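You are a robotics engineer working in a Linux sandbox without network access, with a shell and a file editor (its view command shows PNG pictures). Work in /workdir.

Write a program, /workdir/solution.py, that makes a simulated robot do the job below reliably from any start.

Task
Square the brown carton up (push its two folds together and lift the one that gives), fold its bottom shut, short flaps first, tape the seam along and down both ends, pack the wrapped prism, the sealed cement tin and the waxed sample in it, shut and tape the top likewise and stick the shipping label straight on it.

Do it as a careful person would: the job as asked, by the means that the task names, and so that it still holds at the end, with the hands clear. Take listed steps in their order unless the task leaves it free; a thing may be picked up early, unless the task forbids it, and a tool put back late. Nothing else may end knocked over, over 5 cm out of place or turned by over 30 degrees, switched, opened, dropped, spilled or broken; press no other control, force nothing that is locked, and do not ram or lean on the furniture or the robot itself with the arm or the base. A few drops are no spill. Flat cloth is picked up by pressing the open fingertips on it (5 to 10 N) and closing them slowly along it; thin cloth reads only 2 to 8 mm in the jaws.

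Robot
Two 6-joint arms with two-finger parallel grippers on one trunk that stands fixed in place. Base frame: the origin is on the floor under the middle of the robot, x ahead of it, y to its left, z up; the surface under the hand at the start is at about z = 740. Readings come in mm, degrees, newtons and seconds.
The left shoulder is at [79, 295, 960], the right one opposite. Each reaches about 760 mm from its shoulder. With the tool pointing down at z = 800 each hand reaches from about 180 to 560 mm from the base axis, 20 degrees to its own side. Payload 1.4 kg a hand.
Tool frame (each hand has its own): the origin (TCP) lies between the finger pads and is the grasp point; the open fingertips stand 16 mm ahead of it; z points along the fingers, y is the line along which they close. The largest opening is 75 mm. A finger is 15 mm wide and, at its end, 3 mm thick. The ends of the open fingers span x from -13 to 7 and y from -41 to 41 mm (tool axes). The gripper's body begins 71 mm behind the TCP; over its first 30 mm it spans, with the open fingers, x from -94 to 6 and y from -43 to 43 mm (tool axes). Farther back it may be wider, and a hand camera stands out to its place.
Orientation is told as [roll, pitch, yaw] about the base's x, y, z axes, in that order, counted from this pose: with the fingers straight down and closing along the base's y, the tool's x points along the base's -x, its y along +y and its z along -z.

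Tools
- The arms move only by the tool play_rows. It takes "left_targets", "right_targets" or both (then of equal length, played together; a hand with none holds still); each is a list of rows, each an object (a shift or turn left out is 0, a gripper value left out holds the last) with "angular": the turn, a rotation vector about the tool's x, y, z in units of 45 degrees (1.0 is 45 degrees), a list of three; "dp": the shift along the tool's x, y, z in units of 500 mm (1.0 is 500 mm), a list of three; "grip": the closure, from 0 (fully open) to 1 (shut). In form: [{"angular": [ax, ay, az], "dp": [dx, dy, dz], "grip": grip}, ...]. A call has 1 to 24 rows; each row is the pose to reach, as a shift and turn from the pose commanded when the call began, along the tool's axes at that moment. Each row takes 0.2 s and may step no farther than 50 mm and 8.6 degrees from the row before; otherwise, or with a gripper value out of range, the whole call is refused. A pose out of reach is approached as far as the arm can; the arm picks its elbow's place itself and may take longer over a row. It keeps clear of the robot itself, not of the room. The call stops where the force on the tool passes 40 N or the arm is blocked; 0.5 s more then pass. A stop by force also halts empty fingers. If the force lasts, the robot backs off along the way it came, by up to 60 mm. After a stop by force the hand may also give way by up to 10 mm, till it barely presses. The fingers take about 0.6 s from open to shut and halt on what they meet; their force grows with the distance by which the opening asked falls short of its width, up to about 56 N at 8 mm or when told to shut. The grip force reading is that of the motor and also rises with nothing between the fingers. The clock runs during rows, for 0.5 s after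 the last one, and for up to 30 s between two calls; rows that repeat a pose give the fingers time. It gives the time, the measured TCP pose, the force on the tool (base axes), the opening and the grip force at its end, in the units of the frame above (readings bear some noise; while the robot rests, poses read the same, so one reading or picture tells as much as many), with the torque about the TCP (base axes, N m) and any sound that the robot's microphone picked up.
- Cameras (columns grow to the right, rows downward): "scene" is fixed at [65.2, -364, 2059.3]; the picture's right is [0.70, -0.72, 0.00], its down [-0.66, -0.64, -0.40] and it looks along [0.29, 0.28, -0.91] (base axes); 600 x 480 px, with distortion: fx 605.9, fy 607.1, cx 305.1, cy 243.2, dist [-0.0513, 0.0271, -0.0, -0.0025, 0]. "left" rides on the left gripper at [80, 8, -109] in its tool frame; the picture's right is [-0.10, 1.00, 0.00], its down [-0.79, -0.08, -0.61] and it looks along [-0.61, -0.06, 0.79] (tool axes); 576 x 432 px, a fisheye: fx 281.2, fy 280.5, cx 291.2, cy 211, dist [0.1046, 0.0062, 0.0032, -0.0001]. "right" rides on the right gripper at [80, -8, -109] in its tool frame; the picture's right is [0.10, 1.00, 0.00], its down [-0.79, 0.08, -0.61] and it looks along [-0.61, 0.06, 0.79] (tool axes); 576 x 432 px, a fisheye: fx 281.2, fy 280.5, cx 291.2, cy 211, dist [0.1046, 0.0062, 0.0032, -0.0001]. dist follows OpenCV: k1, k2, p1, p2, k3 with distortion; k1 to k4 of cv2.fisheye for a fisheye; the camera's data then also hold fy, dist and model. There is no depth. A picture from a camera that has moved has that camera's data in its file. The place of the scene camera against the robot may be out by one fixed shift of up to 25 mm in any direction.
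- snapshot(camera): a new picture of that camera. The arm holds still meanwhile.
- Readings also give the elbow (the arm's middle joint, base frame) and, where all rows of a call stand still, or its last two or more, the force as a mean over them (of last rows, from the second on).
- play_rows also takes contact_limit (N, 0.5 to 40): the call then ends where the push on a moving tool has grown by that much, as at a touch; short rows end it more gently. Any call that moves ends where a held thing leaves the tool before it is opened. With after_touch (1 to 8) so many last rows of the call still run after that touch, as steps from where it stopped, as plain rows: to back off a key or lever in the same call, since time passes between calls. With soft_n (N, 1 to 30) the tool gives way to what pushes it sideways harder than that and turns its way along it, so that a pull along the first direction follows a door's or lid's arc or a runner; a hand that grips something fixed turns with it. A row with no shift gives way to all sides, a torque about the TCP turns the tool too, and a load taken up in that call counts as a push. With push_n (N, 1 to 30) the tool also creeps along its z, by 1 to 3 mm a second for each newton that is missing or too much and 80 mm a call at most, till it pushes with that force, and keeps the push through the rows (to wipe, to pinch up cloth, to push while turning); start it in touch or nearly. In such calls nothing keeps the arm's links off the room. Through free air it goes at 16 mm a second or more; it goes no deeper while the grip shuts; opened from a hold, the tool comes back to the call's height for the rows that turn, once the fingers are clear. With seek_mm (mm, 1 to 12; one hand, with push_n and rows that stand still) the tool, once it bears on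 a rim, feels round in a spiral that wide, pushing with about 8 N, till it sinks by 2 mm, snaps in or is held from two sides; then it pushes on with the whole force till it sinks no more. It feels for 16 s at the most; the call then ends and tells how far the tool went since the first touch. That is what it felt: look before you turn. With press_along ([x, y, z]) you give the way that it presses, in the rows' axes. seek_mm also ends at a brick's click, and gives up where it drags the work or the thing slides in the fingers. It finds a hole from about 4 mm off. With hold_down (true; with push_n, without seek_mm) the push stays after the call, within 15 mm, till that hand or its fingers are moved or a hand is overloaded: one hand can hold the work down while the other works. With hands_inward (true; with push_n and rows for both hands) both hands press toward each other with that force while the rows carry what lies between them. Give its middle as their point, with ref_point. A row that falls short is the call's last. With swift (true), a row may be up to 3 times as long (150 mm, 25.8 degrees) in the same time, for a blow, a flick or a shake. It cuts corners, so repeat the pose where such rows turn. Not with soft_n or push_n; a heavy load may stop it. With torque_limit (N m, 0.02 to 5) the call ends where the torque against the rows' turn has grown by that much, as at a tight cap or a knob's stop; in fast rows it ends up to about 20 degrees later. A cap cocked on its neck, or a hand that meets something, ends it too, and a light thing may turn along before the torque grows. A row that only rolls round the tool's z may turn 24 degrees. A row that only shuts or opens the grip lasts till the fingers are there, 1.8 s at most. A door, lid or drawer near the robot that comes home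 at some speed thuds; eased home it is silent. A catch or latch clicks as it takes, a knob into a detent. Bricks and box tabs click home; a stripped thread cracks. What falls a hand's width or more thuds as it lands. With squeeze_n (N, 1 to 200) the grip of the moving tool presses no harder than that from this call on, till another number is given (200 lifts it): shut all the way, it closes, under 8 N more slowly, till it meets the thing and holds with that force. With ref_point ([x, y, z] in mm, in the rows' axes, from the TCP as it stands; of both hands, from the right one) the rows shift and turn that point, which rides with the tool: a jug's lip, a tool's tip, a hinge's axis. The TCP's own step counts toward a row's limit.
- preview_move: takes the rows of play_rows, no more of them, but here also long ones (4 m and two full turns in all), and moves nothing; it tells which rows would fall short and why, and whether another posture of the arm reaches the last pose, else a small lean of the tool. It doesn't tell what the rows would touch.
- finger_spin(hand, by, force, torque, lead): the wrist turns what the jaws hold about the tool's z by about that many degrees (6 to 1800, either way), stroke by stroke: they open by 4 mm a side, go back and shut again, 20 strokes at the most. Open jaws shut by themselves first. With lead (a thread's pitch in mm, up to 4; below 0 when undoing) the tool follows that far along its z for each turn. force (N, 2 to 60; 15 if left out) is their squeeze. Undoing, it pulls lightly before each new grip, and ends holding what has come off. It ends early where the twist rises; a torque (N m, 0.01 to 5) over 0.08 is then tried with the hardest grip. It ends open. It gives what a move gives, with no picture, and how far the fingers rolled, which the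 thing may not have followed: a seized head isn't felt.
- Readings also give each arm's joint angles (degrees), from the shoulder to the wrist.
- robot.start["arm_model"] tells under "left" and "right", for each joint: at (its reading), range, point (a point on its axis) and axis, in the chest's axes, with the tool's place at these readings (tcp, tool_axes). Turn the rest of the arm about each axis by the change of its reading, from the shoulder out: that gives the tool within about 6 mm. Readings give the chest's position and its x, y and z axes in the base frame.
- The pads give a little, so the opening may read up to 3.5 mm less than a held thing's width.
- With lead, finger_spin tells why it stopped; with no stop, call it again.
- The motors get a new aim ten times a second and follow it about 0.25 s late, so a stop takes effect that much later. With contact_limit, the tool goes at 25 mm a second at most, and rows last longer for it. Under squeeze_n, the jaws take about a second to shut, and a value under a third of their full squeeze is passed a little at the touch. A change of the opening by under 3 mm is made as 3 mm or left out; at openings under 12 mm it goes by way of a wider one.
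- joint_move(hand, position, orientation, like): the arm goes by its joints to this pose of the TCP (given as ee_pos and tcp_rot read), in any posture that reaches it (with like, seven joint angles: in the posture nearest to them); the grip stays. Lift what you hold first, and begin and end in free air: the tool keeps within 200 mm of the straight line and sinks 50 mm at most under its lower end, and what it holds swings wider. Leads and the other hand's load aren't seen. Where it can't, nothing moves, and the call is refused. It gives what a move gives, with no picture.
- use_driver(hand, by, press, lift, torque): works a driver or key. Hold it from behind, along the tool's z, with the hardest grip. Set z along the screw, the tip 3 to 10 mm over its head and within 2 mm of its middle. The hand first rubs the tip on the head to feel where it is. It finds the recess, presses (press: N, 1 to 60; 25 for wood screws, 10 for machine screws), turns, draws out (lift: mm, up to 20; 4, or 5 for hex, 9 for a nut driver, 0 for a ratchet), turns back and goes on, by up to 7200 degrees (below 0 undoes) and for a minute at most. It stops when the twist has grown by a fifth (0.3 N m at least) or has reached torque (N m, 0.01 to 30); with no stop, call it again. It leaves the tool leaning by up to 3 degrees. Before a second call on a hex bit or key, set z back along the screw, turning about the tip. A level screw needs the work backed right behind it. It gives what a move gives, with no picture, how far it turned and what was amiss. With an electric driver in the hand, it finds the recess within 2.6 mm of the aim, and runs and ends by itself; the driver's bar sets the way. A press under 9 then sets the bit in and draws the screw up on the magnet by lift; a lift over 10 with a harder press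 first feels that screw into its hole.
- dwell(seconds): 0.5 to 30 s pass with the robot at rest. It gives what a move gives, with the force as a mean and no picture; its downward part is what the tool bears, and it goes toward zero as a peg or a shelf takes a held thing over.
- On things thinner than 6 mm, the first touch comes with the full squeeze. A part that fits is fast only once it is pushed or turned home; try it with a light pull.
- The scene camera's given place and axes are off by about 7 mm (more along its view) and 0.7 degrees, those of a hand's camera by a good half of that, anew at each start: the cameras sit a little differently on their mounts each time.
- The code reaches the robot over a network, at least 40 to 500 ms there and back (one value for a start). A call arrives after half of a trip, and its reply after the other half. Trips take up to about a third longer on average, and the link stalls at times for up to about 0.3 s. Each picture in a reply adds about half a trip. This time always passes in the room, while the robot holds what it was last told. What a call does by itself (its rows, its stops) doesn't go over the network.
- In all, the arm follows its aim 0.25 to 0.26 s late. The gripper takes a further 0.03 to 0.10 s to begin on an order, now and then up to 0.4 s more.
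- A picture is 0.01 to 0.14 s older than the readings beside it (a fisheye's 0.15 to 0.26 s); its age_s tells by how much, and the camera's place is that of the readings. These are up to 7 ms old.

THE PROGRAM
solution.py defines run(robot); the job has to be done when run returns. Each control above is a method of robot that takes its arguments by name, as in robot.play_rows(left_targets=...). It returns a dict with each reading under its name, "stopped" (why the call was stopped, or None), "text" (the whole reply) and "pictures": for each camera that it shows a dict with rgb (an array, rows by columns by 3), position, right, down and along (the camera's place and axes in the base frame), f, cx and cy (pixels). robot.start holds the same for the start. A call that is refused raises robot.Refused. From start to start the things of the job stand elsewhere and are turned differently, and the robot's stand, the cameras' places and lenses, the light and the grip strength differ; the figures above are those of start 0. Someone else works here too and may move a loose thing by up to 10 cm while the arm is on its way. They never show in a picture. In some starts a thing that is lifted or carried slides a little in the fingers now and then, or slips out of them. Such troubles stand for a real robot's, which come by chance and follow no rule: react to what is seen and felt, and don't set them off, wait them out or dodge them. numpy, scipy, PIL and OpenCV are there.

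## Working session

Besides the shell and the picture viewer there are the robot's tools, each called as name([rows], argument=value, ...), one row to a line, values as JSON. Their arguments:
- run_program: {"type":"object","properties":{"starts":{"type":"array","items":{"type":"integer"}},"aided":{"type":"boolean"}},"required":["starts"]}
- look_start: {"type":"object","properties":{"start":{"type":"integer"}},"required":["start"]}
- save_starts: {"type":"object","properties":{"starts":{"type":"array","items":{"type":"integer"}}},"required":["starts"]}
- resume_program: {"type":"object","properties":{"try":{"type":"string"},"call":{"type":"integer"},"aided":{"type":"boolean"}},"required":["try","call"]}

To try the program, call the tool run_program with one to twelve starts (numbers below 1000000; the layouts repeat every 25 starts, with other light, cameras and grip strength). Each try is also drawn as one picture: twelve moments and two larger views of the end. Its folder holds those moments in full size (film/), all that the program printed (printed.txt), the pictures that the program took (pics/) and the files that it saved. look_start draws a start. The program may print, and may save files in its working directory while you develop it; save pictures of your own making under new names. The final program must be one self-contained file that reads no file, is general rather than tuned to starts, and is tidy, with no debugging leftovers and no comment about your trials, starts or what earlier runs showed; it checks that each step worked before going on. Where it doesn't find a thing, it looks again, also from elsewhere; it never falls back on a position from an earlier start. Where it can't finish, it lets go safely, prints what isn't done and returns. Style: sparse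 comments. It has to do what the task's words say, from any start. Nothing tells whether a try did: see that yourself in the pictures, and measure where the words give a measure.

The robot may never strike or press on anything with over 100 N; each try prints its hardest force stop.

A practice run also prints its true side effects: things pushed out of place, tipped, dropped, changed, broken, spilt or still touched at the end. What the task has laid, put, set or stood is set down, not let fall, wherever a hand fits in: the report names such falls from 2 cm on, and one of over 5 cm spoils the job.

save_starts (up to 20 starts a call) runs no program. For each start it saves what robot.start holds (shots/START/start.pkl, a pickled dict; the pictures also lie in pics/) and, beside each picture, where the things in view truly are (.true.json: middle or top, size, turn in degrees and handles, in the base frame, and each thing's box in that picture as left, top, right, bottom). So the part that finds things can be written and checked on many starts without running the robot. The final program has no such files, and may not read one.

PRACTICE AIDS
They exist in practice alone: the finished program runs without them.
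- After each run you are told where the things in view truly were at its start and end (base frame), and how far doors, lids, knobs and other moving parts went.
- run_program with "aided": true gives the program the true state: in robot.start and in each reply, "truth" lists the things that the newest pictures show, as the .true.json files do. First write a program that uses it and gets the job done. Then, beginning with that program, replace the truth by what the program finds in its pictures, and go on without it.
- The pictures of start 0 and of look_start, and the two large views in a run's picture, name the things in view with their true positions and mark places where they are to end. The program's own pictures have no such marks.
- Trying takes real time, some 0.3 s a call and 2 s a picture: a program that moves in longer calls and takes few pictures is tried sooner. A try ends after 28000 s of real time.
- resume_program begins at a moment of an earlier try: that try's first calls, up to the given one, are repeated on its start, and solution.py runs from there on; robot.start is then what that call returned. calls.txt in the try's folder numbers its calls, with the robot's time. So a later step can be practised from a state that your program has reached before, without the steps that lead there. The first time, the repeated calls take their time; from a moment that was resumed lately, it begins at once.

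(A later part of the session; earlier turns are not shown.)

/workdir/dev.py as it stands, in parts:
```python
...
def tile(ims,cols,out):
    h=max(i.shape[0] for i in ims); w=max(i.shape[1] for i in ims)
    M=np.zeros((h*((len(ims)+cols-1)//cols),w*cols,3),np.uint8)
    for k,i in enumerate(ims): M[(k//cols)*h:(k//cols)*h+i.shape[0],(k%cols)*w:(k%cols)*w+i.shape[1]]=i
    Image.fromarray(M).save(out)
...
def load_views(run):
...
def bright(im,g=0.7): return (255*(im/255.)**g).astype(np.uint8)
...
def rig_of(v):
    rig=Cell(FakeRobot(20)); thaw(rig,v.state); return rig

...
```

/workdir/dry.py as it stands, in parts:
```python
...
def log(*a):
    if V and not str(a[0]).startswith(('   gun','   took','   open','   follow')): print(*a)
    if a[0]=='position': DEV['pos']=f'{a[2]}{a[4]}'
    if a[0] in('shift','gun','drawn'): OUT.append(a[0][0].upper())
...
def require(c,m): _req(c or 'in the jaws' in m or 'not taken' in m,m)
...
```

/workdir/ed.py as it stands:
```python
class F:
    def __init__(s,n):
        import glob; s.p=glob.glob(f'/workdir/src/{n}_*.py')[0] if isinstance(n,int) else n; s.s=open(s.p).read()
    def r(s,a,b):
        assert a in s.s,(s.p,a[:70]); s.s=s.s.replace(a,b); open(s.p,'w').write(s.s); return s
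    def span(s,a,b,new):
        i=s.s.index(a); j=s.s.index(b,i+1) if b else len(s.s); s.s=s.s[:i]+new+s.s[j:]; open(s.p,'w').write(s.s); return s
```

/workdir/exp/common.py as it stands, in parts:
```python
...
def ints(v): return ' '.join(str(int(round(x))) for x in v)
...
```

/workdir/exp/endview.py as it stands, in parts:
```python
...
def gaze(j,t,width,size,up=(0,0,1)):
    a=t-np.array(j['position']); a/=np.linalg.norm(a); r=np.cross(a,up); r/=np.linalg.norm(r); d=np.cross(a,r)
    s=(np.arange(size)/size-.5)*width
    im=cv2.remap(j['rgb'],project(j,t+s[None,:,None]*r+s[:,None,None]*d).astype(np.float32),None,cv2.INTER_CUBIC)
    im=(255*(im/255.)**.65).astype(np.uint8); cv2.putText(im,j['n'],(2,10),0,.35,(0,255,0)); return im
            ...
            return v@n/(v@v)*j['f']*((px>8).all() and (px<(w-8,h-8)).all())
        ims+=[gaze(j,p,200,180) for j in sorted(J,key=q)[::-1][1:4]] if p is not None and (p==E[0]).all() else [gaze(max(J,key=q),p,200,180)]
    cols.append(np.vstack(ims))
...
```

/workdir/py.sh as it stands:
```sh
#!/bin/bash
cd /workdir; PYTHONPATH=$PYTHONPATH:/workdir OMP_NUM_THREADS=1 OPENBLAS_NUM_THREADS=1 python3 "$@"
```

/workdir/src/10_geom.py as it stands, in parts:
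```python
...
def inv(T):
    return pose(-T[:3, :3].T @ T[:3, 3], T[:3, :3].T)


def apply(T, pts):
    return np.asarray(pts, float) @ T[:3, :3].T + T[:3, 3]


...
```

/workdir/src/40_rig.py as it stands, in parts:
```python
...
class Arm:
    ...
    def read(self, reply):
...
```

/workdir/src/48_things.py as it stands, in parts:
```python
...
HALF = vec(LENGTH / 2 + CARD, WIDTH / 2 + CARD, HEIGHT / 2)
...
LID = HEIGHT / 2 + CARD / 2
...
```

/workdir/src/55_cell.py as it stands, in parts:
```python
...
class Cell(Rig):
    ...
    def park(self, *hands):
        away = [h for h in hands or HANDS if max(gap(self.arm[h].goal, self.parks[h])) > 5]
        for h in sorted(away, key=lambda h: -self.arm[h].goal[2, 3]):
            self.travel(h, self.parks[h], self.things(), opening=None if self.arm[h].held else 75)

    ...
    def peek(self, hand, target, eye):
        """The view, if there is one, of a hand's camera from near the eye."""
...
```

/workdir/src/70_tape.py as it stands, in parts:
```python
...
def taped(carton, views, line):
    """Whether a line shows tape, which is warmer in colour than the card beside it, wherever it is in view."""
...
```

```bash
cd /workdir && python3 - <<'EOF'
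s=open('exp/endview.py').read()
s=s.replace("        ims.append(gaze(max(J,key=q),p,200,210))","        ims+=[gaze(j,p,200,180) for j in sorted(J,key=q)[::-1][1:4]] if p is not None and (p==E[0]).all() else [gaze(max(J,key=q),p,200,180)]").replace("280,210","280,180")
open('exp/endview.py','w').write(s)
EOF
python3 exp/endview.py 135_start100:542,-332,475,-119 135_start101:566,-345,466,-145 135_start102:548,-364,477,-152 135_start103:560,-306,498,-91 135_start104:568,-358,444,-171
```

```text
(no output)
```

View /workdir/v/a.png

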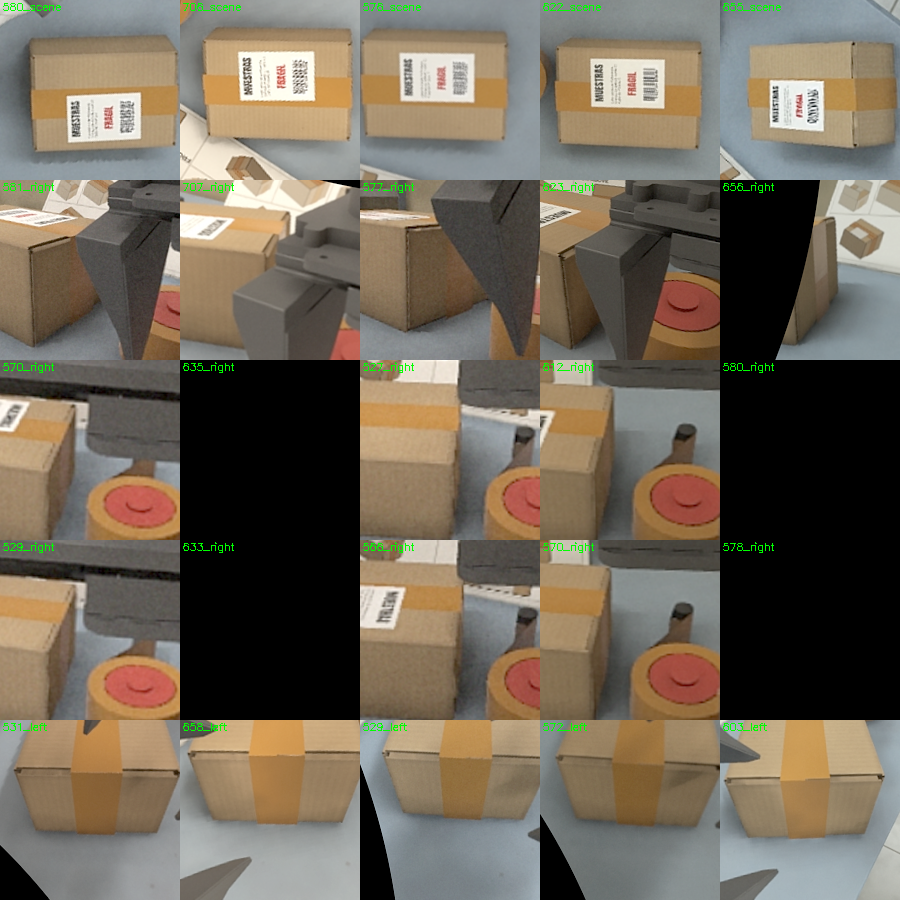

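```bash
cd /workdir && grep -n "def " src/55_cell.py && grep -n "def peek" -A32 src/55_cell.py && grep -n "def review" -A22 src/55_cell.py && grep -n "def park" -A22 src/*.py | cut -d- -f2- | head -60; cat mk.sh brief.sh
```

```text
7:def close(thing, T, mm, degrees):
12:def parking(hand, swing):
18:def hidden(points, eye, balls):
27:    def __init__(self, robot):
38:    def dice(self):
42:    def loose(self, *but):
45:    def things(self, *but):
48:    def inland(self, point):
52:    def park(self, *hands):
57:    def clear_view(self, scene):
61:        def cost(swing):
68:    def overview(self):
72:    def outlooks(self, views, thing):
85:    def peek(self, hand, target, eye):
95:    def find(self, thing, views, *guesses):
110:    def follow_things(self, views, *but):
123:    def find_carton(self, views):
133:    def review(self):
140:    def watch(self, *hands):
145:    def sight(self, hand, thing):
157:    def calibrate(self):
182:    def look_inside(self, item, views=()):
197:    def survey(self):
85:    def peek(self, hand, target, eye):
86-        """The view, if there is one, of a hand's camera from near the eye."""
87-        self.park(self.other(hand).hand)
88-        things = self.things() + [LOW_THINGS]
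89-        q = viewing_posture(self, hand, target, eye, things)
90-        if q is None:
91-            return []
92-        self.travel(hand, q, things, rest=2)
93-        return [self.look(hand)]
94-
95-    def find(self, thing, views, *guesses):
96-        """Looks for a thing where it may be, then all over the table, then from elsewhere."""
97-        best = (0.0, None)
98-        for k, views in enumerate(self.outlooks(views, thing)):
99-            views = past(views, thing, self.loose(thing))
100-            score, T = likeliest(track(thing, views, T) for T in (*guesses, thing.T) if T is not None)
101-            if score < 0.5:
102-                score, T = likeliest([(score, T)] + [discover(thing, S, views, self.table, self.loose(thing)) for S in thing.stances()])
103-            dev_found(self, thing, score, T)  # dev
104-            best = likeliest([best, (score, T)])
105-            if best[0] > 0.5 - 0.01 * k or (best[0] > 0.4 and thing.T is not None and close(thing, best[1], 8, 4)):
106-                thing.T = best[1]
107-                return
108-        raise Trouble(f"the {thing.name} is not to be found")
109-
110-    def follow_things(self, views, *but):
111-        """Takes note of the things that have been moved, and names them."""
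112-        names = []
113-        for thing in self.loose(*but):
114-            steep = past([view for view in views if unit(view.T[:3, 3] - apply(thing.T, thing.middle))[2] > 0.6], thing, self.loose(thing))
115-            if steep and shows(thing, steep, thing.T) > 0.35:
116-                score, T = track(thing, steep, thing.T)
117-                if score > 0.55 and not close(thing, T, 12 if thing is self.carton else 20, 7):
133:    def review(self):
134-        """Parks the hands and looks at everything again."""
135-        views = self.overview()
136-        self.find_carton(views)
137-        self.follow_things(views, self.carton)
138-        return views
139-
140-    def watch(self, *hands):
141-        """Before a hand closes in: makes sure that nothing has been moved while it was on its way."""
142-        names = self.follow_things([self.look(camera) for camera in ("scene", *hands)])
143-        require(not names, "found elsewhere than expected: " + ", ".join(names))
144-
145-    def sight(self, hand, thing):
146-        """A thing's pose as the hand's own camera sees it, which leaves out the error of that arm."""
147-        views = [self.look("scene"), self.look(hand)]
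148-        names = self.follow_things(views[:1])
149-        views = past(views, thing, self.loose(thing))
150-        score, T = track(thing, views[1:], thing.T)
151-        dev_found(self, thing, score, T, "own")  # dev
152-        if score < 0.45:
153-            score, T = refine(thing, views, thing.T, 99)
154-        require(not names and score > 0.35 and close(thing, T, 28, 12), f"the {(names + [thing.name])[0]} is not where it was")
155-        return T
src/55_cell.py:12:def parking(hand, swing):
13-    """Where a hand waits with its arm swung outward by so many degrees, its camera toward the work."""
14-    yaw = min(40 if hand == "left" else 20, 90 - swing)
15-    return pose(arm_base(hand) + rz(-SIDE[hand] * swing) @ (260, 0, 35), rz(SIDE[hand] * yaw) @ DOWN_AXES)
16-
17-
18-def hidden(points, eye, balls):
19-    """The share of the points that the balls hide from the eye."""
20-    rays, to = points - eye, balls[:, :3] - eye
21-    return (rays @ to.T > np.outer(np.linalg.norm(rays, axis=1), np.sqrt(np.maximum((to ** 2).sum(1) - (balls[:, 3] + 8) ** 2, 0)))).any(1).mean()
22-
23-
24-class Cell(Rig):
25-    """The robot, and what it knows of the things before it."""
26-
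27-    def __init__(self, robot):
28-        super().__init__(robot)
29-        self.carton, self.leaflet, self.gun, self.feeder, self.label = Blank(), Leaflet(), Gun(), Feeder(), Label()
30-        self.items = [Item(0, "wrapped prism", "blue", "blue", 4000, 160, 40, 4.5),
31-                      Item(1, "sealed cement tin", "warm", "yellow", 500, 54, 54, 1.4),
32-                      Item(2, "waxed sample", "red", "red", 1800, 50, 50, 1.4)]
33-        self.table, self.guesses = None, []
34-        self.packer = self.tin_end = None
-
src/55_cell.py:52:    def park(self, *hands):
53-        away = [h for h in hands or HANDS if max(gap(self.arm[h].goal, self.parks[h])) > 5]
54-        for h in sorted(away, key=lambda h: -self.arm[h].goal[2, 3]):
55-            self.travel(h, self.parks[h], self.things(), opening=None if self.arm[h].held else 75)
56-
57-    def clear_view(self, scene):
58-        """Chooses a parking place for the right hand that leaves the work in the scene camera's view."""
59-        arm, eye = self.arm["right"], scene.T[:3, 3]
60-
61-        def cost(swing):
62-            balls = arm.bulk(arm.solve(parking("right", swing))[0]).balls
63-            gun = 0 if self.gun.T is None else hidden(apply(self.gun.T, Gun.balls[:, :3]), eye, balls)
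64-            return swing + 400 * hidden(WORK_SPACE, eye, balls) + 120 * gun
65-
66-        self.parks["right"] = parking("right", min(range(30, 106, 15), key=cost))
67-
68-    def overview(self):
69-        self.park()
70-        return [self.look(camera) for camera in ("scene", *HANDS)]
71-
72-    def outlooks(self, views, thing):
73-        """These views, then more and more from other places."""
74-        yield views
#!/bin/bash
# mk.sh LAST_STEP [markK.pkl [experiment.py]] -> solution.py (dev build)
cd /workdir
cat src/[1-8]*.py exp/common.py exp/lib.py > solution.py; echo "LAST=${1:-99}" >> solution.py
[ -n "$2" ] && python3 -c "import base64,zlib;print('SAVED='+repr(base64.b64encode(zlib.compress(open('$2','rb').read()))))" >> solution.py
[ -n "$3" ] && cat $3 >> solution.py; python3 -m py_compile solution.py
#!/bin/bash
# brief.sh N : troubles of the last N runs
for R in $(ls -d /workdir/runs/* | sort -V | tail -${1:-1}); do echo "# $(basename $R)"; awk '/^== /{s=$2} /TROUBLE|FAILED|DONE|Error|MOVED|!!/{sub(/^(rip |snap |click |thud )+/,""); print s": "$0}' $R/log.txt | cut -c1-${W:-170} | head -${N:-12}; done
```

```bash
cd /workdir && grep -n "def viewing_posture" -A24 src/*.py | cut -d- -f3- ; grep -n "def set_down" -A24 src/57_move.py | cut -d- -f2-; cat dryall.sh; sed -n 1,60p exp/dry.py | cut -c1-200
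```

```text
src/52_calib.py:84:def viewing_posture(rig, hand, target, eye, things, slack=60.0):
    """A free posture with the hand's camera near `eye` and the target in the clear part of its picture."""
    arm, options = rig.arm[hand], []
    things = list(things) + TRUNK + [TABLE_TOP, rig.other(hand).bulk()]
    sight = axes((-0.35, 0.04 * SIDE[hand], 0.93), x=(1, 0, 0)).T
    for k in range(400):
        off = rig.rng.normal(0, slack * k / 400, 3)
        R = axes(np.asarray(target) - eye - off, x=(-1, 0, -1)) @ rz(rig.rng.uniform(-130, 130)) @ sight
        q, spare = arm.solve(place(eye + off, R, CAMERA_AT[hand]))
        if spare > 4:
            options.append((norm(off) + 0.04 * reach_of(q - arm.aim) + max(0, 65 - q[2]), k, q))
    for _, _, q in sorted(options):
        if rig.unfolded(hand, q) and room(arm.balls(q), things) > 20:
            return q
    return None
135:def set_down(rig, hand, T):
    """Lowers the held thing from just above its place and lets go."""
    arm = rig.arm[hand]
    thing, P = arm.held, T @ arm.grasp
    rig.go(hand, P, mm=9, deg=4, rest=2)
    arm.hold(None)
    thing.T, thing.loose = T, True
    rig.grip(hand, min(75, thing.width + 26))
    rig.go(hand, from_above(P)[0], mm=15)


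def bring_over(rig, hand, T):
    arm = rig.arm[hand]
    rig.travel(hand, from_above(T @ arm.grasp)[0], rig.things(), speed=0.7)
    rig.trim(hand)


def draw(rig, thing, cost):
    """Draws a thing toward a place of lower cost, with a fingertip pressed on its top."""
    def total(pull):
        return total_of(lambda: sum(footing(rig, thing, shifted(thing.T, pull * t)) for t in (0.2, 0.6, 1)) / 3, lambda: cost(shifted(thing.T, pull)))

    dice, press = rig.dice(), 6 + 1.5 * thing.weight
    pull = min((rz(turn) @ (far, 0, 0) for turn in range(0, 360, 20) for far in (40, 80, 130)), key=total)
    tips = [tip_on(apply(thing.T, thing.crown) - unit(pull) * 6, leaning(dice, -UP, 45), -UP) for _ in range(600)]
#!/bin/bash
# dryall.sh [layouts...] : dry runs on both CPUs
cd /workdir; L=${@:-$(ls lay | sed 's/.pkl//' | sort -n)}
echo $L | xargs -n1 -P2 sh -c './py.sh dry.py -v $0 > /tmp/dry_$0.txt 2>&1; tail -1 /tmp/dry_$0.txt' | sort -n | uniq | cut -c1-${W:-230}sed: can't read exp/dry.py: No such file or directory
```

```bash
cd /workdir && cat > /tmp/e.py <<'EOF'
from ed import F
F(70).r('''    tail = [(-HALF[0], 0, LID - down) for down in range(10, 53 if carton.tapings < 3 else 38)]
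    views = rig.peek("left", apply(carton.T, (-HALF[0], 0, 10)), apply(carton.T, (-270, 0, 190)))
    require(taped(carton, views, tail), "the tape does not reach down the second end")
    rig.park()
''','''    for hand, end in (("right", 1), ("left", -1)):
        tail = [(end * HALF[0], 0, LID - down) for down in range(10, 53 if carton.tapings < 3 else 38)]
        views = rig.peek(hand, apply(carton.T, (end * HALF[0], 0, 10)), apply(carton.T, (end * 270, 0, 190)))
        log("   end", end, [ints(apply(inv(carton.T), view.T[:3, 3])) for view in views])  # dev
        views = [view for view in views if end * apply(inv(carton.T), view.T[:3, 3])[0] > 190]
        if end == 1: log("   first end", taped(carton, views, tail)); continue  # dev
        require(taped(carton, views, tail), "the tape does not reach down an end")
    rig.park()
''')
EOF
PYTHONPATH=. python3 /tmp/e.py && ./mk.sh 99 && time ./dryall.sh 0 4 && grep -h "   end" /tmp/dry_0.txt /tmp/dry_4.txt
```

```text
0 (371 -147 -84)18 (412 -75 -91)6 (450 -121 -25)27 G S S (359 -10 -105)43 (364 -16 -106)3 (497 -174 -74)17 (509 -207 -73)10 81s 882s
4 S S (444 -112 -86)11 (423 -32 -88)5 (465 -101 -24)27 G (398 35 -96)49 (393 34 -95)10 (470 -206 -63)15 (491 -244 -62)12 81s 910s
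   end 1 []
   end -1 []
   end 1 []
   end -1 []
   end 1 []
   end -1 []
   end 1 []
   end -1 []
real	1m21.822s
user	2m41.957s
sys	0m0.131s
```

run_program(starts=[105,106,107,108], aided=true)

```text
start 105: the program ran to its end; ended at 1107 s after 539 calls; force stops 0; side effects: none; picture: runs/136_start105/film.png
truly, at the start (base frame, mm): brown carton middle [491.0, -299.0, 742.0], turned -88.0 degrees; wrapped prism middle [420.0, -4.0, 760.0], turned 77.0 degrees; brown carton inside top [446.0, -301.0, 818.0], turned -88.0 degrees; sealed cement tin middle [653.0, 60.0, 760.0], turned 56.0 degrees; waxed sample middle [522.0, -10.0, 760.0], turned 73.0 degrees; shipping label middle [639.0, -114.0, 815.0], turned -91.0 degrees; brown carton left bottom flap middle [405.0, -267.0, 748.0], turned to 0.0 degrees (shut 90.0, open 0.0); brown carton front bottom flap middle [402.0, -303.0, 742.0], turned to 0.0 degrees (shut 90.0, open 0.0); brown carton left wall middle [489.0, -264.0, 748.0], turned to 2.0 degrees (shut 90.0, open 0.0); brown carton back bottom flap middle [408.0, -452.0, 751.0], turned to 0.0 degrees (shut 90.0, open 0.0); brown carton left top flap middle [574.0, -261.0, 748.0], turned to 0.0 degrees (shut 90.0, open 0.0); brown carton front top flap middle [580.0, -296.0, 742.0], turned to 0.0 degrees (shut 90.0, open 0.0); brown carton back wall middle [497.0, -449.0, 751.0], turned to 178.0 degrees (shut 90.0, open 0.0); brown carton back top flap middle [585.0, -445.0, 751.0], turned to 0.0 degrees (shut 90.0, open 0.0); label feeder middle [665.0, -114.0, 777.0], turned -91.0 degrees
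truly, at the end (base frame, mm): brown carton middle [370.0, -245.0, 792.0], turned 74.0 degrees; wrapped prism middle [481.0, -293.0, 767.0], turned -106.0 degrees; brown carton inside top [444.0, -267.0, 748.0], turned 74.0 degrees; sealed cement tin middle [442.0, -209.0, 767.0], turned 98.0 degrees; waxed sample middle [477.0, -55.0, 765.0], turned 70.0 degrees; shipping label middle [639.0, -114.0, 815.0], turned -91.0 degrees; brown carton left top flap middle [413.0, -373.0, 877.0], turned to 1.2 degrees (shut 90.0, open 0.0); brown carton front top flap middle [371.0, -245.0, 881.0], turned to 0.4 degrees (shut 90.0, open 0.0); brown carton left wall middle [413.0, -374.0, 792.0], turned to 89.9 degrees (shut 90.0, open 0.0); brown carton back top flap middle [518.0, -288.0, 881.0], turned to 0.5 degrees (shut 90.0, open 0.0); brown carton left bottom flap middle [424.0, -337.0, 746.0], turned to 89.9 degrees (shut 90.0, open 0.0); red tape gun middle [407.0, -614.0, 769.0], turned 38.0 degrees; brown carton front bottom flap middle [407.0, -256.0, 742.0], turned to 90.2 degrees (shut 90.0, open 0.0); brown carton back wall middle [518.0, -288.0, 792.0], turned to 90.1 degrees (shut 90.0, open 0.0); brown carton right top flap middle [476.0, -158.0, 877.0], turned to -1.4 degrees (shut 90.0, open 0.0); brown carton back bottom flap middle [481.0, -277.0, 742.0], turned to 90.2 degrees (shut 90.0, open 0.0)
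truly, parts that move: brown carton left bottom flap turns from 90 (shut) to 0 (open) degrees: 0 at the start, -0.2 to 133.9 on the way, 89.9 at the end; brown carton front bottom flap turns from 90 (shut) to 0 (open) degrees: 0 at the start, -0.2 to 90.3 on the way, 90.2 at the end; brown carton left wall turns from 90 (shut) to 0 (open) degrees: 2 at the start, 2 to 135 on the way, 89.9 at the end; brown carton back bottom flap turns from 90 (shut) to 0 (open) degrees: 0 at the start, -2.8 to 90.3 on the way, 90.2 at the end; brown carton left top flap turns from 90 (shut) to 0 (open) degrees: 0 at the start, 0 to 3 on the way, 1.2 at the end; brown carton front top flap turns from 90 (shut) to 0 (open) degrees: 0 at the start, -0.3 to 1.5 on the way, 0.4 at the end; brown carton back wall turns from 90 (shut) to 0 (open) degrees: 178 at the start, 45 to 178 on the way, 90.1 at the end; brown carton back top flap turns from 90 (shut) to 0 (open) degrees: 0 at the start, -0.4 to 1.4 on the way, 0.5 at the end
setback: stopped in row 9 (right hand): the held thing left the tool; the commanded pose is now the measured one
setback: the waxed sample is not in the jaws
setback: the waxed sample is not in the jaws
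setback: the waxed sample is not in the jaws
setback: the waxed sample is not in the jaws
setback: the waxed sample is not in the jaws
setback: the waxed sample is not in the jaws

start 106: the program ran to its end; ended at 1111 s after 571 calls; force stops 0; side effects: none; picture: runs/136_start106/film.png
truly, at the start (base frame, mm): brown carton middle [435.0, 46.0, 742.0], turned -89.0 degrees; wrapped prism middle [249.0, 324.0, 760.0], turned -54.0 degrees; brown carton inside top [391.0, 45.0, 818.0], turned -89.0 degrees; sealed cement tin middle [411.0, 239.0, 760.0], turned -78.0 degrees; waxed sample middle [366.0, 375.0, 760.0], turned -167.0 degrees; shipping label middle [483.0, 333.0, 815.0], turned -67.0 degrees; brown carton front bottom flap middle [346.0, 44.0, 742.0], turned to 0.0 degrees (shut 90.0, open 0.0); brown carton left bottom flap middle [350.0, 79.0, 748.0], turned to 0.0 degrees (shut 90.0, open 0.0); label feeder middle [507.0, 344.0, 777.0], turned -67.0 degrees; brown carton back bottom flap middle [349.0, -106.0, 751.0], turned to 0.0 degrees (shut 90.0, open 0.0); brown carton left wall middle [435.0, 81.0, 748.0], turned to 2.0 degrees (shut 90.0, open 0.0); brown carton back wall middle [438.0, -104.0, 751.0], turned to 178.0 degrees (shut 90.0, open 0.0); brown carton left top flap middle [520.0, 82.0, 748.0], turned to 0.0 degrees (shut 90.0, open 0.0); brown carton front top flap middle [524.0, 47.0, 742.0], turned to 0.0 degrees (shut 90.0, open 0.0); brown carton back top flap middle [527.0, -103.0, 751.0], turned to 0.0 degrees (shut 90.0, open 0.0)
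truly, at the end (base frame, mm): brown carton middle [468.0, -143.0, 792.0], turned 101.0 degrees; shipping label middle [564.0, -123.0, 845.0], turned -168.0 degrees; red tape gun middle [567.0, -354.0, 769.0], turned 47.0 degrees; brown carton left wall middle [564.0, -237.0, 792.0], turned to 89.0 degrees (shut 90.0, open 0.0); brown carton left top flap middle [556.0, -199.0, 839.0], turned to 90.0 degrees (shut 90.0, open 0.0); brown carton front top flap middle [505.0, -135.0, 843.0], turned to 90.2 degrees (shut 90.0, open 0.0); brown carton front bottom flap middle [505.0, -135.0, 742.0], turned to 90.0 degrees (shut 90.0, open 0.0); brown carton back top flap middle [580.0, -118.0, 843.0], turned to 90.3 degrees (shut 90.0, open 0.0); label feeder middle [507.0, 344.0, 777.0], turned -67.0 degrees; brown carton back wall middle [618.0, -111.0, 792.0], turned to 91.0 degrees (shut 90.0, open 0.0); brown carton right top flap middle [529.0, -54.0, 839.0], turned to 90.0 degrees (shut 90.0, open 0.0); brown carton right wall middle [521.0, -17.0, 792.0], turned to 89.0 degrees (shut 90.0, open 0.0)
truly, parts that move: brown carton front bottom flap turns from 90 (shut) to 0 (open) degrees: 0 at the start, -1.2 to 90.3 on the way, 90 at the end; brown carton left bottom flap turns from 90 (shut) to 0 (open) degrees: 0 at the start, 0 to 135.7 on the way, 89.7 at the end; brown carton back bottom flap turns from 90 (shut) to 0 (open) degrees: 0 at the start, -1.2 to 90.3 on the way, 90 at the end; brown carton left wall turns from 90 (shut) to 0 (open) degrees: 2 at the start, 2 to 135 on the way, 89 at the end; brown carton back wall turns from 90 (shut) to 0 (open) degrees: 178 at the start, 45 to 178 on the way, 91 at the end; brown carton left top flap turns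 from 90 (shut) to 0 (open) degrees: 0 at the start, 0 to 121.3 on the way, 90 at the end; brown carton front top flap turns from 90 (shut) to 0 (open) degrees: 0 at the start, -1.4 to 90.3 on the way, 90.2 at the end; brown carton back top flap turns from 90 (shut) to 0 (open) degrees: 0 at the start, 0 to 90.3 on the way, 90.3 at the end

start 107: the program ran to its end; ended at 1265 s after 674 calls; force stops 0; side effects: none; picture: runs/136_start107/film.png
truly, at the start (base frame, mm): brown carton middle [396.0, -43.0, 742.0], turned -73.0 degrees; wrapped prism middle [316.0, 188.0, 760.0], turned -83.0 degrees; brown carton inside top [353.0, -57.0, 818.0], turned -73.0 degrees; sealed cement tin middle [451.0, 141.0, 760.0], turned -149.0 degrees; waxed sample middle [404.0, 287.0, 760.0], turned 32.0 degrees; shipping label middle [584.0, 165.0, 815.0], turned -100.0 degrees; brown carton left bottom flap middle [304.0, -35.0, 748.0], turned to 0.0 degrees (shut 90.0, open 0.0); brown carton front bottom flap middle [311.0, -70.0, 742.0], turned to 0.0 degrees (shut 90.0, open 0.0); brown carton left wall middle [385.0, -10.0, 748.0], turned to 2.0 degrees (shut 90.0, open 0.0); brown carton back bottom flap middle [355.0, -213.0, 751.0], turned to 0.0 degrees (shut 90.0, open 0.0); brown carton back wall middle [440.0, -187.0, 751.0], turned to 178.0 degrees (shut 90.0, open 0.0); brown carton left top flap middle [466.0, 15.0, 748.0], turned to 0.0 degrees (shut 90.0, open 0.0); brown carton front top flap middle [480.0, -17.0, 742.0], turned to 0.0 degrees (shut 90.0, open 0.0); brown carton back top flap middle [525.0, -160.0, 751.0], turned to 0.0 degrees (shut 90.0, open 0.0); label feeder middle [610.0, 161.0, 777.0], turned -100.0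 degrees
truly, at the end (base frame, mm): brown carton middle [436.0, -220.0, 792.0], turned 115.0 degrees; shipping label middle [527.0, -175.0, 845.0], turned -154.0 degrees; red tape gun middle [492.0, -506.0, 769.0], turned 15.0 degrees; brown carton left wall middle [553.0, -289.0, 792.0], turned to 89.7 degrees (shut 90.0, open 0.0); brown carton left top flap middle [537.0, -255.0, 839.0], turned to 89.9 degrees (shut 90.0, open 0.0); brown carton front top flap middle [471.0, -204.0, 843.0], turned to 90.2 degrees (shut 90.0, open 0.0); brown carton back top flap middle [541.0, -171.0, 843.0], turned to 90.3 degrees (shut 90.0, open 0.0); brown carton back wall middle [576.0, -155.0, 792.0], turned to 90.3 degrees (shut 90.0, open 0.0); brown carton right top flap middle [476.0, -121.0, 839.0], turned to 89.9 degrees (shut 90.0, open 0.0); label feeder middle [610.0, 161.0, 777.0], turned -100.0 degrees
truly, parts that move: brown carton left bottom flap turns from 90 (shut) to 0 (open) degrees: 0 at the start, -0.8 to 139.6 on the way, 89.7 at the end; brown carton front bottom flap turns from 90 (shut) to 0 (open) degrees: 0 at the start, -0.1 to 90.3 on the way, 90 at the end; brown carton left wall turns from 90 (shut) to 0 (open) degrees: 2 at the start, 2 to 135 on the way, 89.7 at the end; brown carton back bottom flap turns from 90 (shut) to 0 (open) degrees: 0 at the start, -1.8 to 90.3 on the way, 90 at the end; brown carton back wall turns from 90 (shut) to 0 (open) degrees: 178 at the start, 45 to 178 on the way, 90.3 at the end; brown carton left top flap turns from 90 (shut) to 0 (open) degrees: 0 at the start, -0.6 to 128.5 on the way, 89.9 at the end; brown carton front top flap turns from 90 (shut) to 0 (open) degrees: 0 at the start, -1.4 to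 90.3 on the way, 90.2 at the end; brown carton back top flap turns from 90 (shut) to 0 (open) degrees: 0 at the start, -0.3 to 90.3 on the way, 90.3 at the end
setback: stopped in row 7 (left hand): the held thing left the tool; the commanded pose is now the measured one
setback: the tape gun has slipped in the fingers

start 108: the program ran to its end; ended at 1552 s after 719 calls; force stops 0; side effects: none; picture: runs/136_start108/film.png
truly, at the start (base frame, mm): wrapped prism middle [539.0, -24.0, 760.0], turned 177.0 degrees; brown carton inside top [529.0, -226.0, 818.0], turned -110.0 degrees; sealed cement tin middle [448.0, -105.0, 760.0], turned -118.0 degrees; waxed sample middle [560.0, 124.0, 760.0], turned -130.0 degrees; shipping label middle [740.0, -37.0, 815.0], turned -92.0 degrees; brown carton front bottom flap middle [487.0, -211.0, 742.0], turned to 0.0 degrees (shut 90.0, open 0.0); brown carton left bottom flap middle [503.0, -179.0, 748.0], turned to 0.0 degrees (shut 90.0, open 0.0); brown carton back bottom flap middle [437.0, -352.0, 751.0], turned to 0.0 degrees (shut 90.0, open 0.0); brown carton right bottom flap middle [429.0, -387.0, 744.0], turned to -0.0 degrees (shut 90.0, open 0.0); brown carton left wall middle [583.0, -208.0, 748.0], turned to 2.0 degrees (shut 90.0, open 0.0); brown carton back wall middle [521.0, -382.0, 751.0], turned to 178.0 degrees (shut 90.0, open 0.0); brown carton left top flap middle [663.0, -236.0, 748.0], turned to 0.0 degrees (shut 90.0, open 0.0); brown carton front top flap middle [655.0, -271.0, 742.0], turned to 0.0 degrees (shut 90.0, open 0.0); brown carton back top flap middle [604.0, -412.0, 751.0], turned to 0.0 degrees (shut 90.0, open 0.0)
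truly, at the end (base frame, mm): brown carton middle [463.0, -273.0, 792.0], turned 121.0 degrees; shipping label middle [550.0, -221.0, 845.0], turned -148.0 degrees; red tape gun middle [492.0, -616.0, 769.0], turned 3.0 degrees; brown carton left wall middle [586.0, -329.0, 792.0], turned to 90.0 degrees (shut 90.0, open 0.0); brown carton left top flap middle [567.0, -296.0, 839.0], turned to 89.9 degrees (shut 90.0, open 0.0); brown carton front top flap middle [496.0, -253.0, 843.0], turned to 90.2 degrees (shut 90.0, open 0.0)
truly, parts that move: brown carton front bottom flap turns from 90 (shut) to 0 (open) degrees: 0 at the start, -0.4 to 90.3 on the way, 90 at the end; brown carton left bottom flap turns from 90 (shut) to 0 (open) degrees: 0 at the start, 0 to 134.1 on the way, 89.7 at the end; brown carton back bottom flap turns from 90 (shut) to 0 (open) degrees: 0 at the start, -1.6 to 90.1 on the way, 90 at the end; brown carton right bottom flap turns from 90 (shut) to 0 (open) degrees: -0 at the start, -0 to 135.6 on the way, 89.7 at the end; brown carton left wall turns from 90 (shut) to 0 (open) degrees: 2 at the start, 2 to 135 on the way, 90 at the end; brown carton back wall turns from 90 (shut) to 0 (open) degrees: 178 at the start, 45 to 178 on the way, 90 at the end; brown carton left top flap turns from 90 (shut) to 0 (open) degrees: 0 at the start, 0 to 123.1 on the way, 89.9 at the end; brown carton front top flap turns from 90 (shut) to 0 (open) degrees: 0 at the start, -1.4 to 90.3 on the way, 90.2 at the end
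setback: stopped in row 8 (right hand): the held thing left the tool; the commanded pose is now the measured one
setback: the right hand has slipped off the fold
setback: stopped in row 5 (right hand): the held thing left the tool; the commanded pose is now the measured one
```

```bash
cd /workdir && ./brief.sh 4; for r in runs/136_*; do echo $r; grep -A2 "   end 1" $r/log.txt | grep -v '^--' | tr '\n' ' '; echo; done
```

```text
# 136_start105
3: !! 120 ['heard: thud', 'stopped in row 9 (right hand): the held thing left the tool; the commanded pose is now the measured one']
3: TROUBLE 120 stopped in row 9 (right hand): the held thing left the tool; the commanded pose is now the measured one ['fold_short', 'position', 'make_room', 'shift_item
9: TROUBLE 456 the waxed sample is not in the jaws ['<lambda>', 'pack', 'take']
9: TROUBLE 471 the waxed sample is not in the jaws ['<lambda>', 'pack', 'take']
9: TROUBLE 487 the waxed sample is not in the jaws ['<lambda>', 'pack', 'take']
9: TROUBLE 504 the waxed sample is not in the jaws ['<lambda>', 'pack', 'take']
9: TROUBLE 519 the waxed sample is not in the jaws ['<lambda>', 'pack', 'take']
9: TROUBLE 534 the waxed sample is not in the jaws ['<lambda>', 'pack', 'take']
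9: FAILED packing the sample
# 136_start106
14: DONE #571 t1111
# 136_start107
7: !! 317 ['stopped in row 7 (left hand): the held thing left the tool; the commanded pose is now the measured one']
7: TROUBLE 317 stopped in row 7 (left hand): the held thing left the tool; the commanded pose is now the measured one ['<lambda>', 'pack', 'position', 'make_room', 'shift
12: TROUBLE 537 the tape gun has slipped in the fingers ['tape', 'run_seam', 'check_hold']
14: DONE #674 t1265
# 136_start108
2: !! 96 ['stopped in row 8 (right hand): the held thing left the tool; the commanded pose is now the measured one']
2: TROUBLE 96 stopped in row 8 (right hand): the held thing left the tool; the commanded pose is now the measured one ['square', 'make_room', 'shift_item', 'go']
2: TROUBLE 143 the right hand has slipped off the fold ['square', 'push_folds']
8: !! 454 ['stopped in row 5 (right hand): the held thing left the tool; the commanded pose is now the measured one']
8: TROUBLE 454 stopped in row 5 (right hand): the held thing left the tool; the commanded pose is now the measured one ['<lambda>', 'pack', 'go']
14: DONE #719 t1551
runs/136_start105
   end 1 []    first end True    end -1 ['-274 0 196'] 
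runs/136_start106
   end 1 []    first end True    end -1 ['-263 -3 191']    end 1 ['273 -16 200']    tape 9999999999999988899888888888888888888888877    first end True 
runs/136_start107
   end 1 []    first end True    end -1 ['-266 3 191']    end 1 ['195 -52 315']    tape 3222111100000000000000000000000000000000000    first end False 
runs/136_start108
   end 1 []    first end True    end -1 ['-269 1 194']    end 1 ['114 -8 277']    first end True    end -1 ['-267 6 193'] 
```

```bash
cd /workdir; cat exp/see.py; grep -n "== 9" -A28 runs/136_start105/log.txt | cut -c1-190; grep -n "^def take" -A40 src/57_move.py | cut -d- -f2-; grep -n "^class Item" -A52 src/48_things.py | cut -d- -f2-
```

```text
"""see.py RUN what width size n n n ... : crops of the pictures of these calls round carton|gun|left|right|full"""
exec(open('/workdir/dev.py').read())
run,what,width,size=sys.argv[1:5]; ims=[]; V=load_views(run)
for n in map(int,sys.argv[5:]):
    v=min(V,key=lambda v:abs(v.n-n)); rig=rig_of(v); print(v.n,v.camera,end='; ')
    if what=='full' or v.camera!='scene': ims.append(bright(cv2.resize(v.rgb,(int(size)*4//3,int(size)),interpolation=cv2.INTER_AREA))); continue
    t=getattr(rig,what,None); p=rig.arm[what].now[:3,3] if what in HANDS else apply(t.T,t.middle)
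    ims.append(bright(gaze(v,p,float(width),int(size))))
tile(ims,min(len(ims),int(os.environ.get('C',4))),'/workdir/v/a.png')
136:== 9 packing the sample #433 t920 cpu114 th 90 - 90 90 90/-1 1 0 0
137-position packing_cost (444 -267 -106) here 24
138-   ready waxed sample 999 (470 -60 -84) 23
139-shift waxed sample left (615 18 -90) to (470 -60 -84) 5
140-    own 436 waxed sample 0.79 (620 22 -90) err 0 -2 -5 0
141-   took waxed sample 48.8
142-pack waxed sample right 18 1 -5
143-    own 453 waxed sample 0.59 (472 -61 -84) err -1 -1 -5 0
144-   took waxed sample 57.3
145-TROUBLE 456 the waxed sample is not in the jaws ['<lambda>', 'pack', 'take']
146-    saw 464 label feeder 0.54 (638 -115 -91) err 1 -1 0 0
147-pack waxed sample right 18 1 -5
148-    own 468 waxed sample 0.67 (471 -60 -84) err -1 0 -5 0
149-   took waxed sample 57.7
150-TROUBLE 471 the waxed sample is not in the jaws ['<lambda>', 'pack', 'take']
151-pack waxed sample right 18 1 -5
152-    own 484 waxed sample 0.67 (473 -58 -84) err -1 -1 -5 0
153-   took waxed sample 58.0
154-TROUBLE 487 the waxed sample is not in the jaws ['<lambda>', 'pack', 'take']
155-pack waxed sample right 18 1 -5
156-    own 501 waxed sample 0.63 (475 -57 -84) err 0 0 -5 0
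157-   took waxed sample 58.0
158-TROUBLE 504 the waxed sample is not in the jaws ['<lambda>', 'pack', 'take']
159-pack waxed sample right 18 1 -5
160-    own 516 waxed sample 0.67 (476 -55 -84) err 1 -1 -5 0
161-   took waxed sample 57.7
162-TROUBLE 519 the waxed sample is not in the jaws ['<lambda>', 'pack', 'take']
163-    saw 527 label feeder 0.55 (638 -115 -91) err 1 -1 0 0
164-pack waxed sample right 18 1 -5
120:def take(rig, hand, thing, grasp):
    arm, opening = rig.arm[hand], min(75, thing.width + 26)
    rig.park(rig.other(hand).hand)
    rig.travel(hand, from_above(thing.T @ grasp)[0], rig.things(), opening=opening, rest=2)
    P = rig.sight(hand, thing) @ grasp
    rig.go(hand, shifted(P, UP * 45), mm=12)
    rig.trim(hand)
    rig.go(hand, P, mm=10)
    rig.grip(hand, 0)
    log("   took", thing.name, arm.opening)  # dev
    require(abs(arm.opening - thing.width + 1) < 5, f"the {thing.name} is not in the jaws")
    arm.hold(thing, grasp)
    thing.loose = False


def set_down(rig, hand, T):
    """Lowers the held thing from just above its place and lets go."""
    arm = rig.arm[hand]
    thing, P = arm.held, T @ arm.grasp
    rig.go(hand, P, mm=9, deg=4, rest=2)
    arm.hold(None)
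    thing.T, thing.loose = T, True
    rig.grip(hand, min(75, thing.width + 26))
    rig.go(hand, from_above(P)[0], mm=15)


def bring_over(rig, hand, T):
    arm = rig.arm[hand]
    rig.travel(hand, from_above(T @ arm.grasp)[0], rig.things(), speed=0.7)
    rig.trim(hand)


def draw(rig, thing, cost):
    """Draws a thing toward a place of lower cost, with a fingertip pressed on its top."""
    def total(pull):
        return total_of(lambda: sum(footing(rig, thing, shifted(thing.T, pull * t)) for t in (0.2, 0.6, 1)) / 3, lambda: cost(shifted(thing.T, pull)))

    dice, press = rig.dice(), 6 + 1.5 * thing.weight
    pull = min((rz(turn) @ (far, 0, 0) for turn in range(0, 360, 20) for far in (40, 80, 130)), key=total)
    tips = [tip_on(apply(thing.T, thing.crown) - unit(pull) * 6, leaning(dice, -UP, 45), -UP) for _ in range(600)]
    options = [(30 * (1 + T[2, 2]), [shifted(T, UP * 30), T, shifted(T, pull)], T) for T in tips]
-
290:def take_flap(rig, hand, *poses):
    """Brings the open jaws round a flap at the first pose and shuts them at the last."""
    arm = rig.arm[hand]
    rig.travel(hand, poses[0] @ pose((0, 0, -45)), rig.things(), opening=38 if len(poses) == 1 else 50)
    rig.watch(hand)
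    rig.trim(hand, within=5)
    rig.go(hand, *poses, mm=10)
    if len(poses) > 1: trace(rig, "raised"); rig.look(hand)  # dev
    rig.grip(hand, 0)
    require(1.2 < arm.opening < 6, "the flap is not in the jaws")
    arm.hold(rig.carton)


def leave_flap(rig, hand):
    arm = rig.arm[hand]
    arm.hold(None)
    rig.run({hand: [arm.goal @ pose((0, 0, -back)) for back in (0, 0, 0, 10, 25, 45)]}, {hand: 32})


def sliding(B, goal, at, weight):
    """The wrench, about the point `at`, that makes a carton of this weight slide from B to the goal."""
    feet = apply(B, [(x, y, 0) for x in (-70, 70) for y in (-45, 45)])
    ways = apply(goal @ inv(B), feet) - feet
    forces = ways / (np.linalg.norm(ways, axis=1)[:, None] + 1e-6) * 0.45 * weight / 4
    return np.r_[forces.sum(0), 0, 0, np.cross(feet - at, forces)[:, 2].sum() / 1000]


def pinches(carton, side, track):
    """Options for holding a flap along the carton's track."""
    rest = [[carton_body(T, carton.bottom, HEIGHT / 2)] + [p for k, p in enumerate(flap_plates(T, 1, carton.upper, 30)) if k != side] for T in track]
    for along, slant, flip in itertools.product((-50, 0, 50) if side > 1 else (0,), range(-60, 61, 15), (1, -1)):
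        grasp = pinch(pose(), side, along, slant, flip, carton.upper[side])
        if room(moved(grasp, PALM), [flap_plates(pose(), 1, carton.upper)[side]]) < 8:
            continue
        poses = [(T @ grasp, near) for T, near in zip(track, rest)]
        yield abs(slant) / 15 + abs(along) / 30 + 6 * (side < 2), poses + [(poses[-1][0] @ pose((0, 0, -45)), rest[-1])], grasp


def carrying(rig, goal, things):
    """Slides the carton by an upper flap."""
    carton, start = rig.carton, rig.carton.T
133:class Item(Thing):
    """A thing to be packed. Its pose is that of its middle; `patch` is the area of its top that has the hint's colour."""

    height, tries, crown = 20, 0, vec(0, 0, 20)

    def __init__(self, slot, name, colour, hint, patch, length, width, weight):
        self.slot, self.name, self.hint, self.patch, self.width, self.weight = slot, name, hint, patch, width, weight
        self.period, reach = 180 * (length > width), (length - width) / 2
        self.boxes = (((-length / 2, -width / 2, -20), (length / 2, width / 2, 20)),)
        self.looks = {colour: [block(*self.boxes[0]) if self.period else cylinder(0, 0, width / 2, -20, 20)]}
        self.balls = np.array([(x, 0, 0, width / 2) for x in np.linspace(-reach, reach, 1 + int(reach / 10))])
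        self.tilts, self.packed = (-8, 0, 8, 15) if self.period else (-40, -28, -14, 0, 8, 16, 28), False

    def body(self, T=None):
        T = self.T if T is None else T
        return super().body(T) if self.period else [Drum(T[:2, 3], self.width / 2, T[2, 3] + 20)]

    @staticmethod
    def grasp(tilt, turn=0.0, lean=0.0):
        return place((0, 0, 11), rz(turn) @ rx(lean) @ ry(-tilt) @ axes(-UP, x=(1, 0, 0)), (-3, 0, 5))

    def grasps(self, tilts=(20, 0, -20, -35, -50), leans=(0, -14, 14)):
        return [(abs(tilt) / 10 + abs(lean), self.grasp(tilt, turn, lean))
                for tilt in tilts for turn in range(0, 360, self.period or 20) for lean in (leans if self.period else [0])]


class Gun(Thing):
    """The tape gun. Its origin is in the handle, x points toward the roller, z up as it lies."""

    name, hint, height, width, weight, middle = "tape gun", "red", 29, 22, 4.2, vec(115, 15, 0)
    looks = {"red": [block((-59, -11, -16), (72, 11, 16)), cylinder(128, 26, 38, 24, 25)]}
    boxes = (((-60, -12, -29), (75, 12, 17)), ((72, -30, -29), (184, 82, 29)), ((180, -48, -29), (248, 10, 29)))
    balls = np.array([(x, 0, 0, 19) for x in (-50, -20, 10, 40, 65)]
                     + [(128 + 30 * cosd(t), 26 + 30 * sind(t), 0, 33) for t in range(0, 360, 45)]
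                     + [(x, y, z, 15) for x, y in ((236, -35), (215, -20), (190, -15)) for z in (-15, 15)], float)
    crown, home = vec(128, 26, 25), None

    @staticmethod
    def grasp(tilt):
        """The hold for taping, with the camera over the roll."""
        return pose((55, 0, -8), ry(-tilt) @ axes(-UP, x=(1, 0, 0)))

    @staticmethod
    def grasps():
        ways = [(0, 18 - tilt / 2, tilt, -1) for tilt in (0, 15, 30, 40)] + [(8, 18 + 1.5 * tilt, tilt, -1) for tilt in (-15, -30)]
        ways += [(6, 35 + min(0, 2 * tilt), tilt, 1) for tilt in (-25, 0, 20)]
        return [(fee + abs(tilt) / 8 + abs(lean), pose((x, 0, -4), rx(lean) @ ry(-tilt) @ axes(-UP, x=(side, 0, 0))))
                for fee, x, tilt, side in ways for lean in (0, -13, 13, -26, 26)]


class Feeder(Thing):
    """Its origin is the middle of the label, whose free end points along -y."""
```

```bash
cd /workdir && grep -n "waxed" runs/136_start105/log.txt | head -12 | cut -c1-150; sed -n 1,34p dev.py | cut -c1-170; cat > /tmp/s.py <<'EOF'
exec(open('/workdir/dev.py').read())
V=load_views('136_start105'); ims=[]
for v in V:
    if v.camera!='scene' and v.n in (436,453,468) or (v.camera=='right' and 105<v.n<120) or (v.camera=='scene' and v.n==452):
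        t=rig_of(v).items[2]; print(v.n,v.camera); ims.append(bright(gaze(v,t.T[:3,3],130,220)))
for run,c in (('136_start106','right'),('136_start107','right'),('136_start108','right')):
    v=[v for v in load_views(run) if v.step==12 and v.camera==c][-1]; B=rig_of(v).carton.T
    ims.append(bright(gaze(v,apply(B,(HALF[0],0,0)),200,220,marks=[apply(B,(HALF[0],40,LID-d)) for d in range(0,101,10)])))
tile(ims,4,'/workdir/v/a.png')
EOF
./py.sh /tmp/s.py
```

```text
31:shift waxed sample right (521 -10 -90) to (412 -471 -90) 4
32:    own 115 waxed sample 0.86 (527 -11 -90) err 0 -6 0 0
33:   took waxed sample 48.8
138:   ready waxed sample 999 (470 -60 -84) 23
139:shift waxed sample left (615 18 -90) to (470 -60 -84) 5
140:    own 436 waxed sample 0.79 (620 22 -90) err 0 -2 -5 0
141:   took waxed sample 48.8
142:pack waxed sample right 18 1 -5
143:    own 453 waxed sample 0.59 (472 -61 -84) err -1 -1 -5 0
144:   took waxed sample 57.3
145:TROUBLE 456 the waxed sample is not in the jaws ['<lambda>', 'pack', 'take']
147:pack waxed sample right 18 1 -5
import pickle,json,glob,os,sys,time
DEV={}
def log(*a): print(*a)
def dev_reply(*a): pass
dev_view=dev_reach=dev_moved=dev_found=trace=dev_reply
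for _f in sorted(glob.glob('/workdir/src/[1-8]*.py')): exec(compile(open(_f).read(),_f,'exec'))
exec(open('/workdir/exp/common.py').read())
from PIL import Image
np.set_printoptions(precision=1,suppress=True,linewidth=200)
def load_view(png):
    d=json.load(open(png[:-4]+'.json')); d['rgb']=np.array(Image.open(png).convert('RGB')); return View(d)
def start_truth(s):
    T={}
    for c in ['scene','left','right']:
        for t in json.load(open(f'/workdir/shots/{s}/pics/000_{c}.true.json'))['things']: T[t['name']]=t
    return T
def tile(ims,cols,out):
    h=max(i.shape[0] for i in ims); w=max(i.shape[1] for i in ims)
    M=np.zeros((h*((len(ims)+cols-1)//cols),w*cols,3),np.uint8)
    for k,i in enumerate(ims): M[(k//cols)*h:(k//cols)*h+i.shape[0],(k%cols)*w:(k%cols)*w+i.shape[1]]=i
    Image.fromarray(M).save(out)
class FakeRobot:
    Refused=RuntimeError
    def __init__(s,n): s.start=pickle.load(open(f'/workdir/shots/{n}/start.pkl','rb'))
def load_views(run):
    out=[]
    if os.path.exists(f'/workdir/runs/{run}/views.z'):
        D=pickle.loads(zlib.decompress(open(f'/workdir/runs/{run}/views.z','rb').read())); F=sorted((f for f in glob.glob(f'/workdir/runs/{run}/pics/*.png')),key=lambda f
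        for d,f in zip(D,F):
            v=Lazy.__new__(Lazy); v.__dict__.update(d); v.file=f; v.clear=v.clear.astype(np.float32)/255; assert v.camera in f; out.append(v)
        return out
    for d in pickle.load(open(f'/workdir/runs/{run}/views.pkl','rb')):
        v=View.__new__(View); v.__dict__.update(d); out.append(v)
    return out
112 right
115 right
436 left
452 scene
453 right
468 right
```

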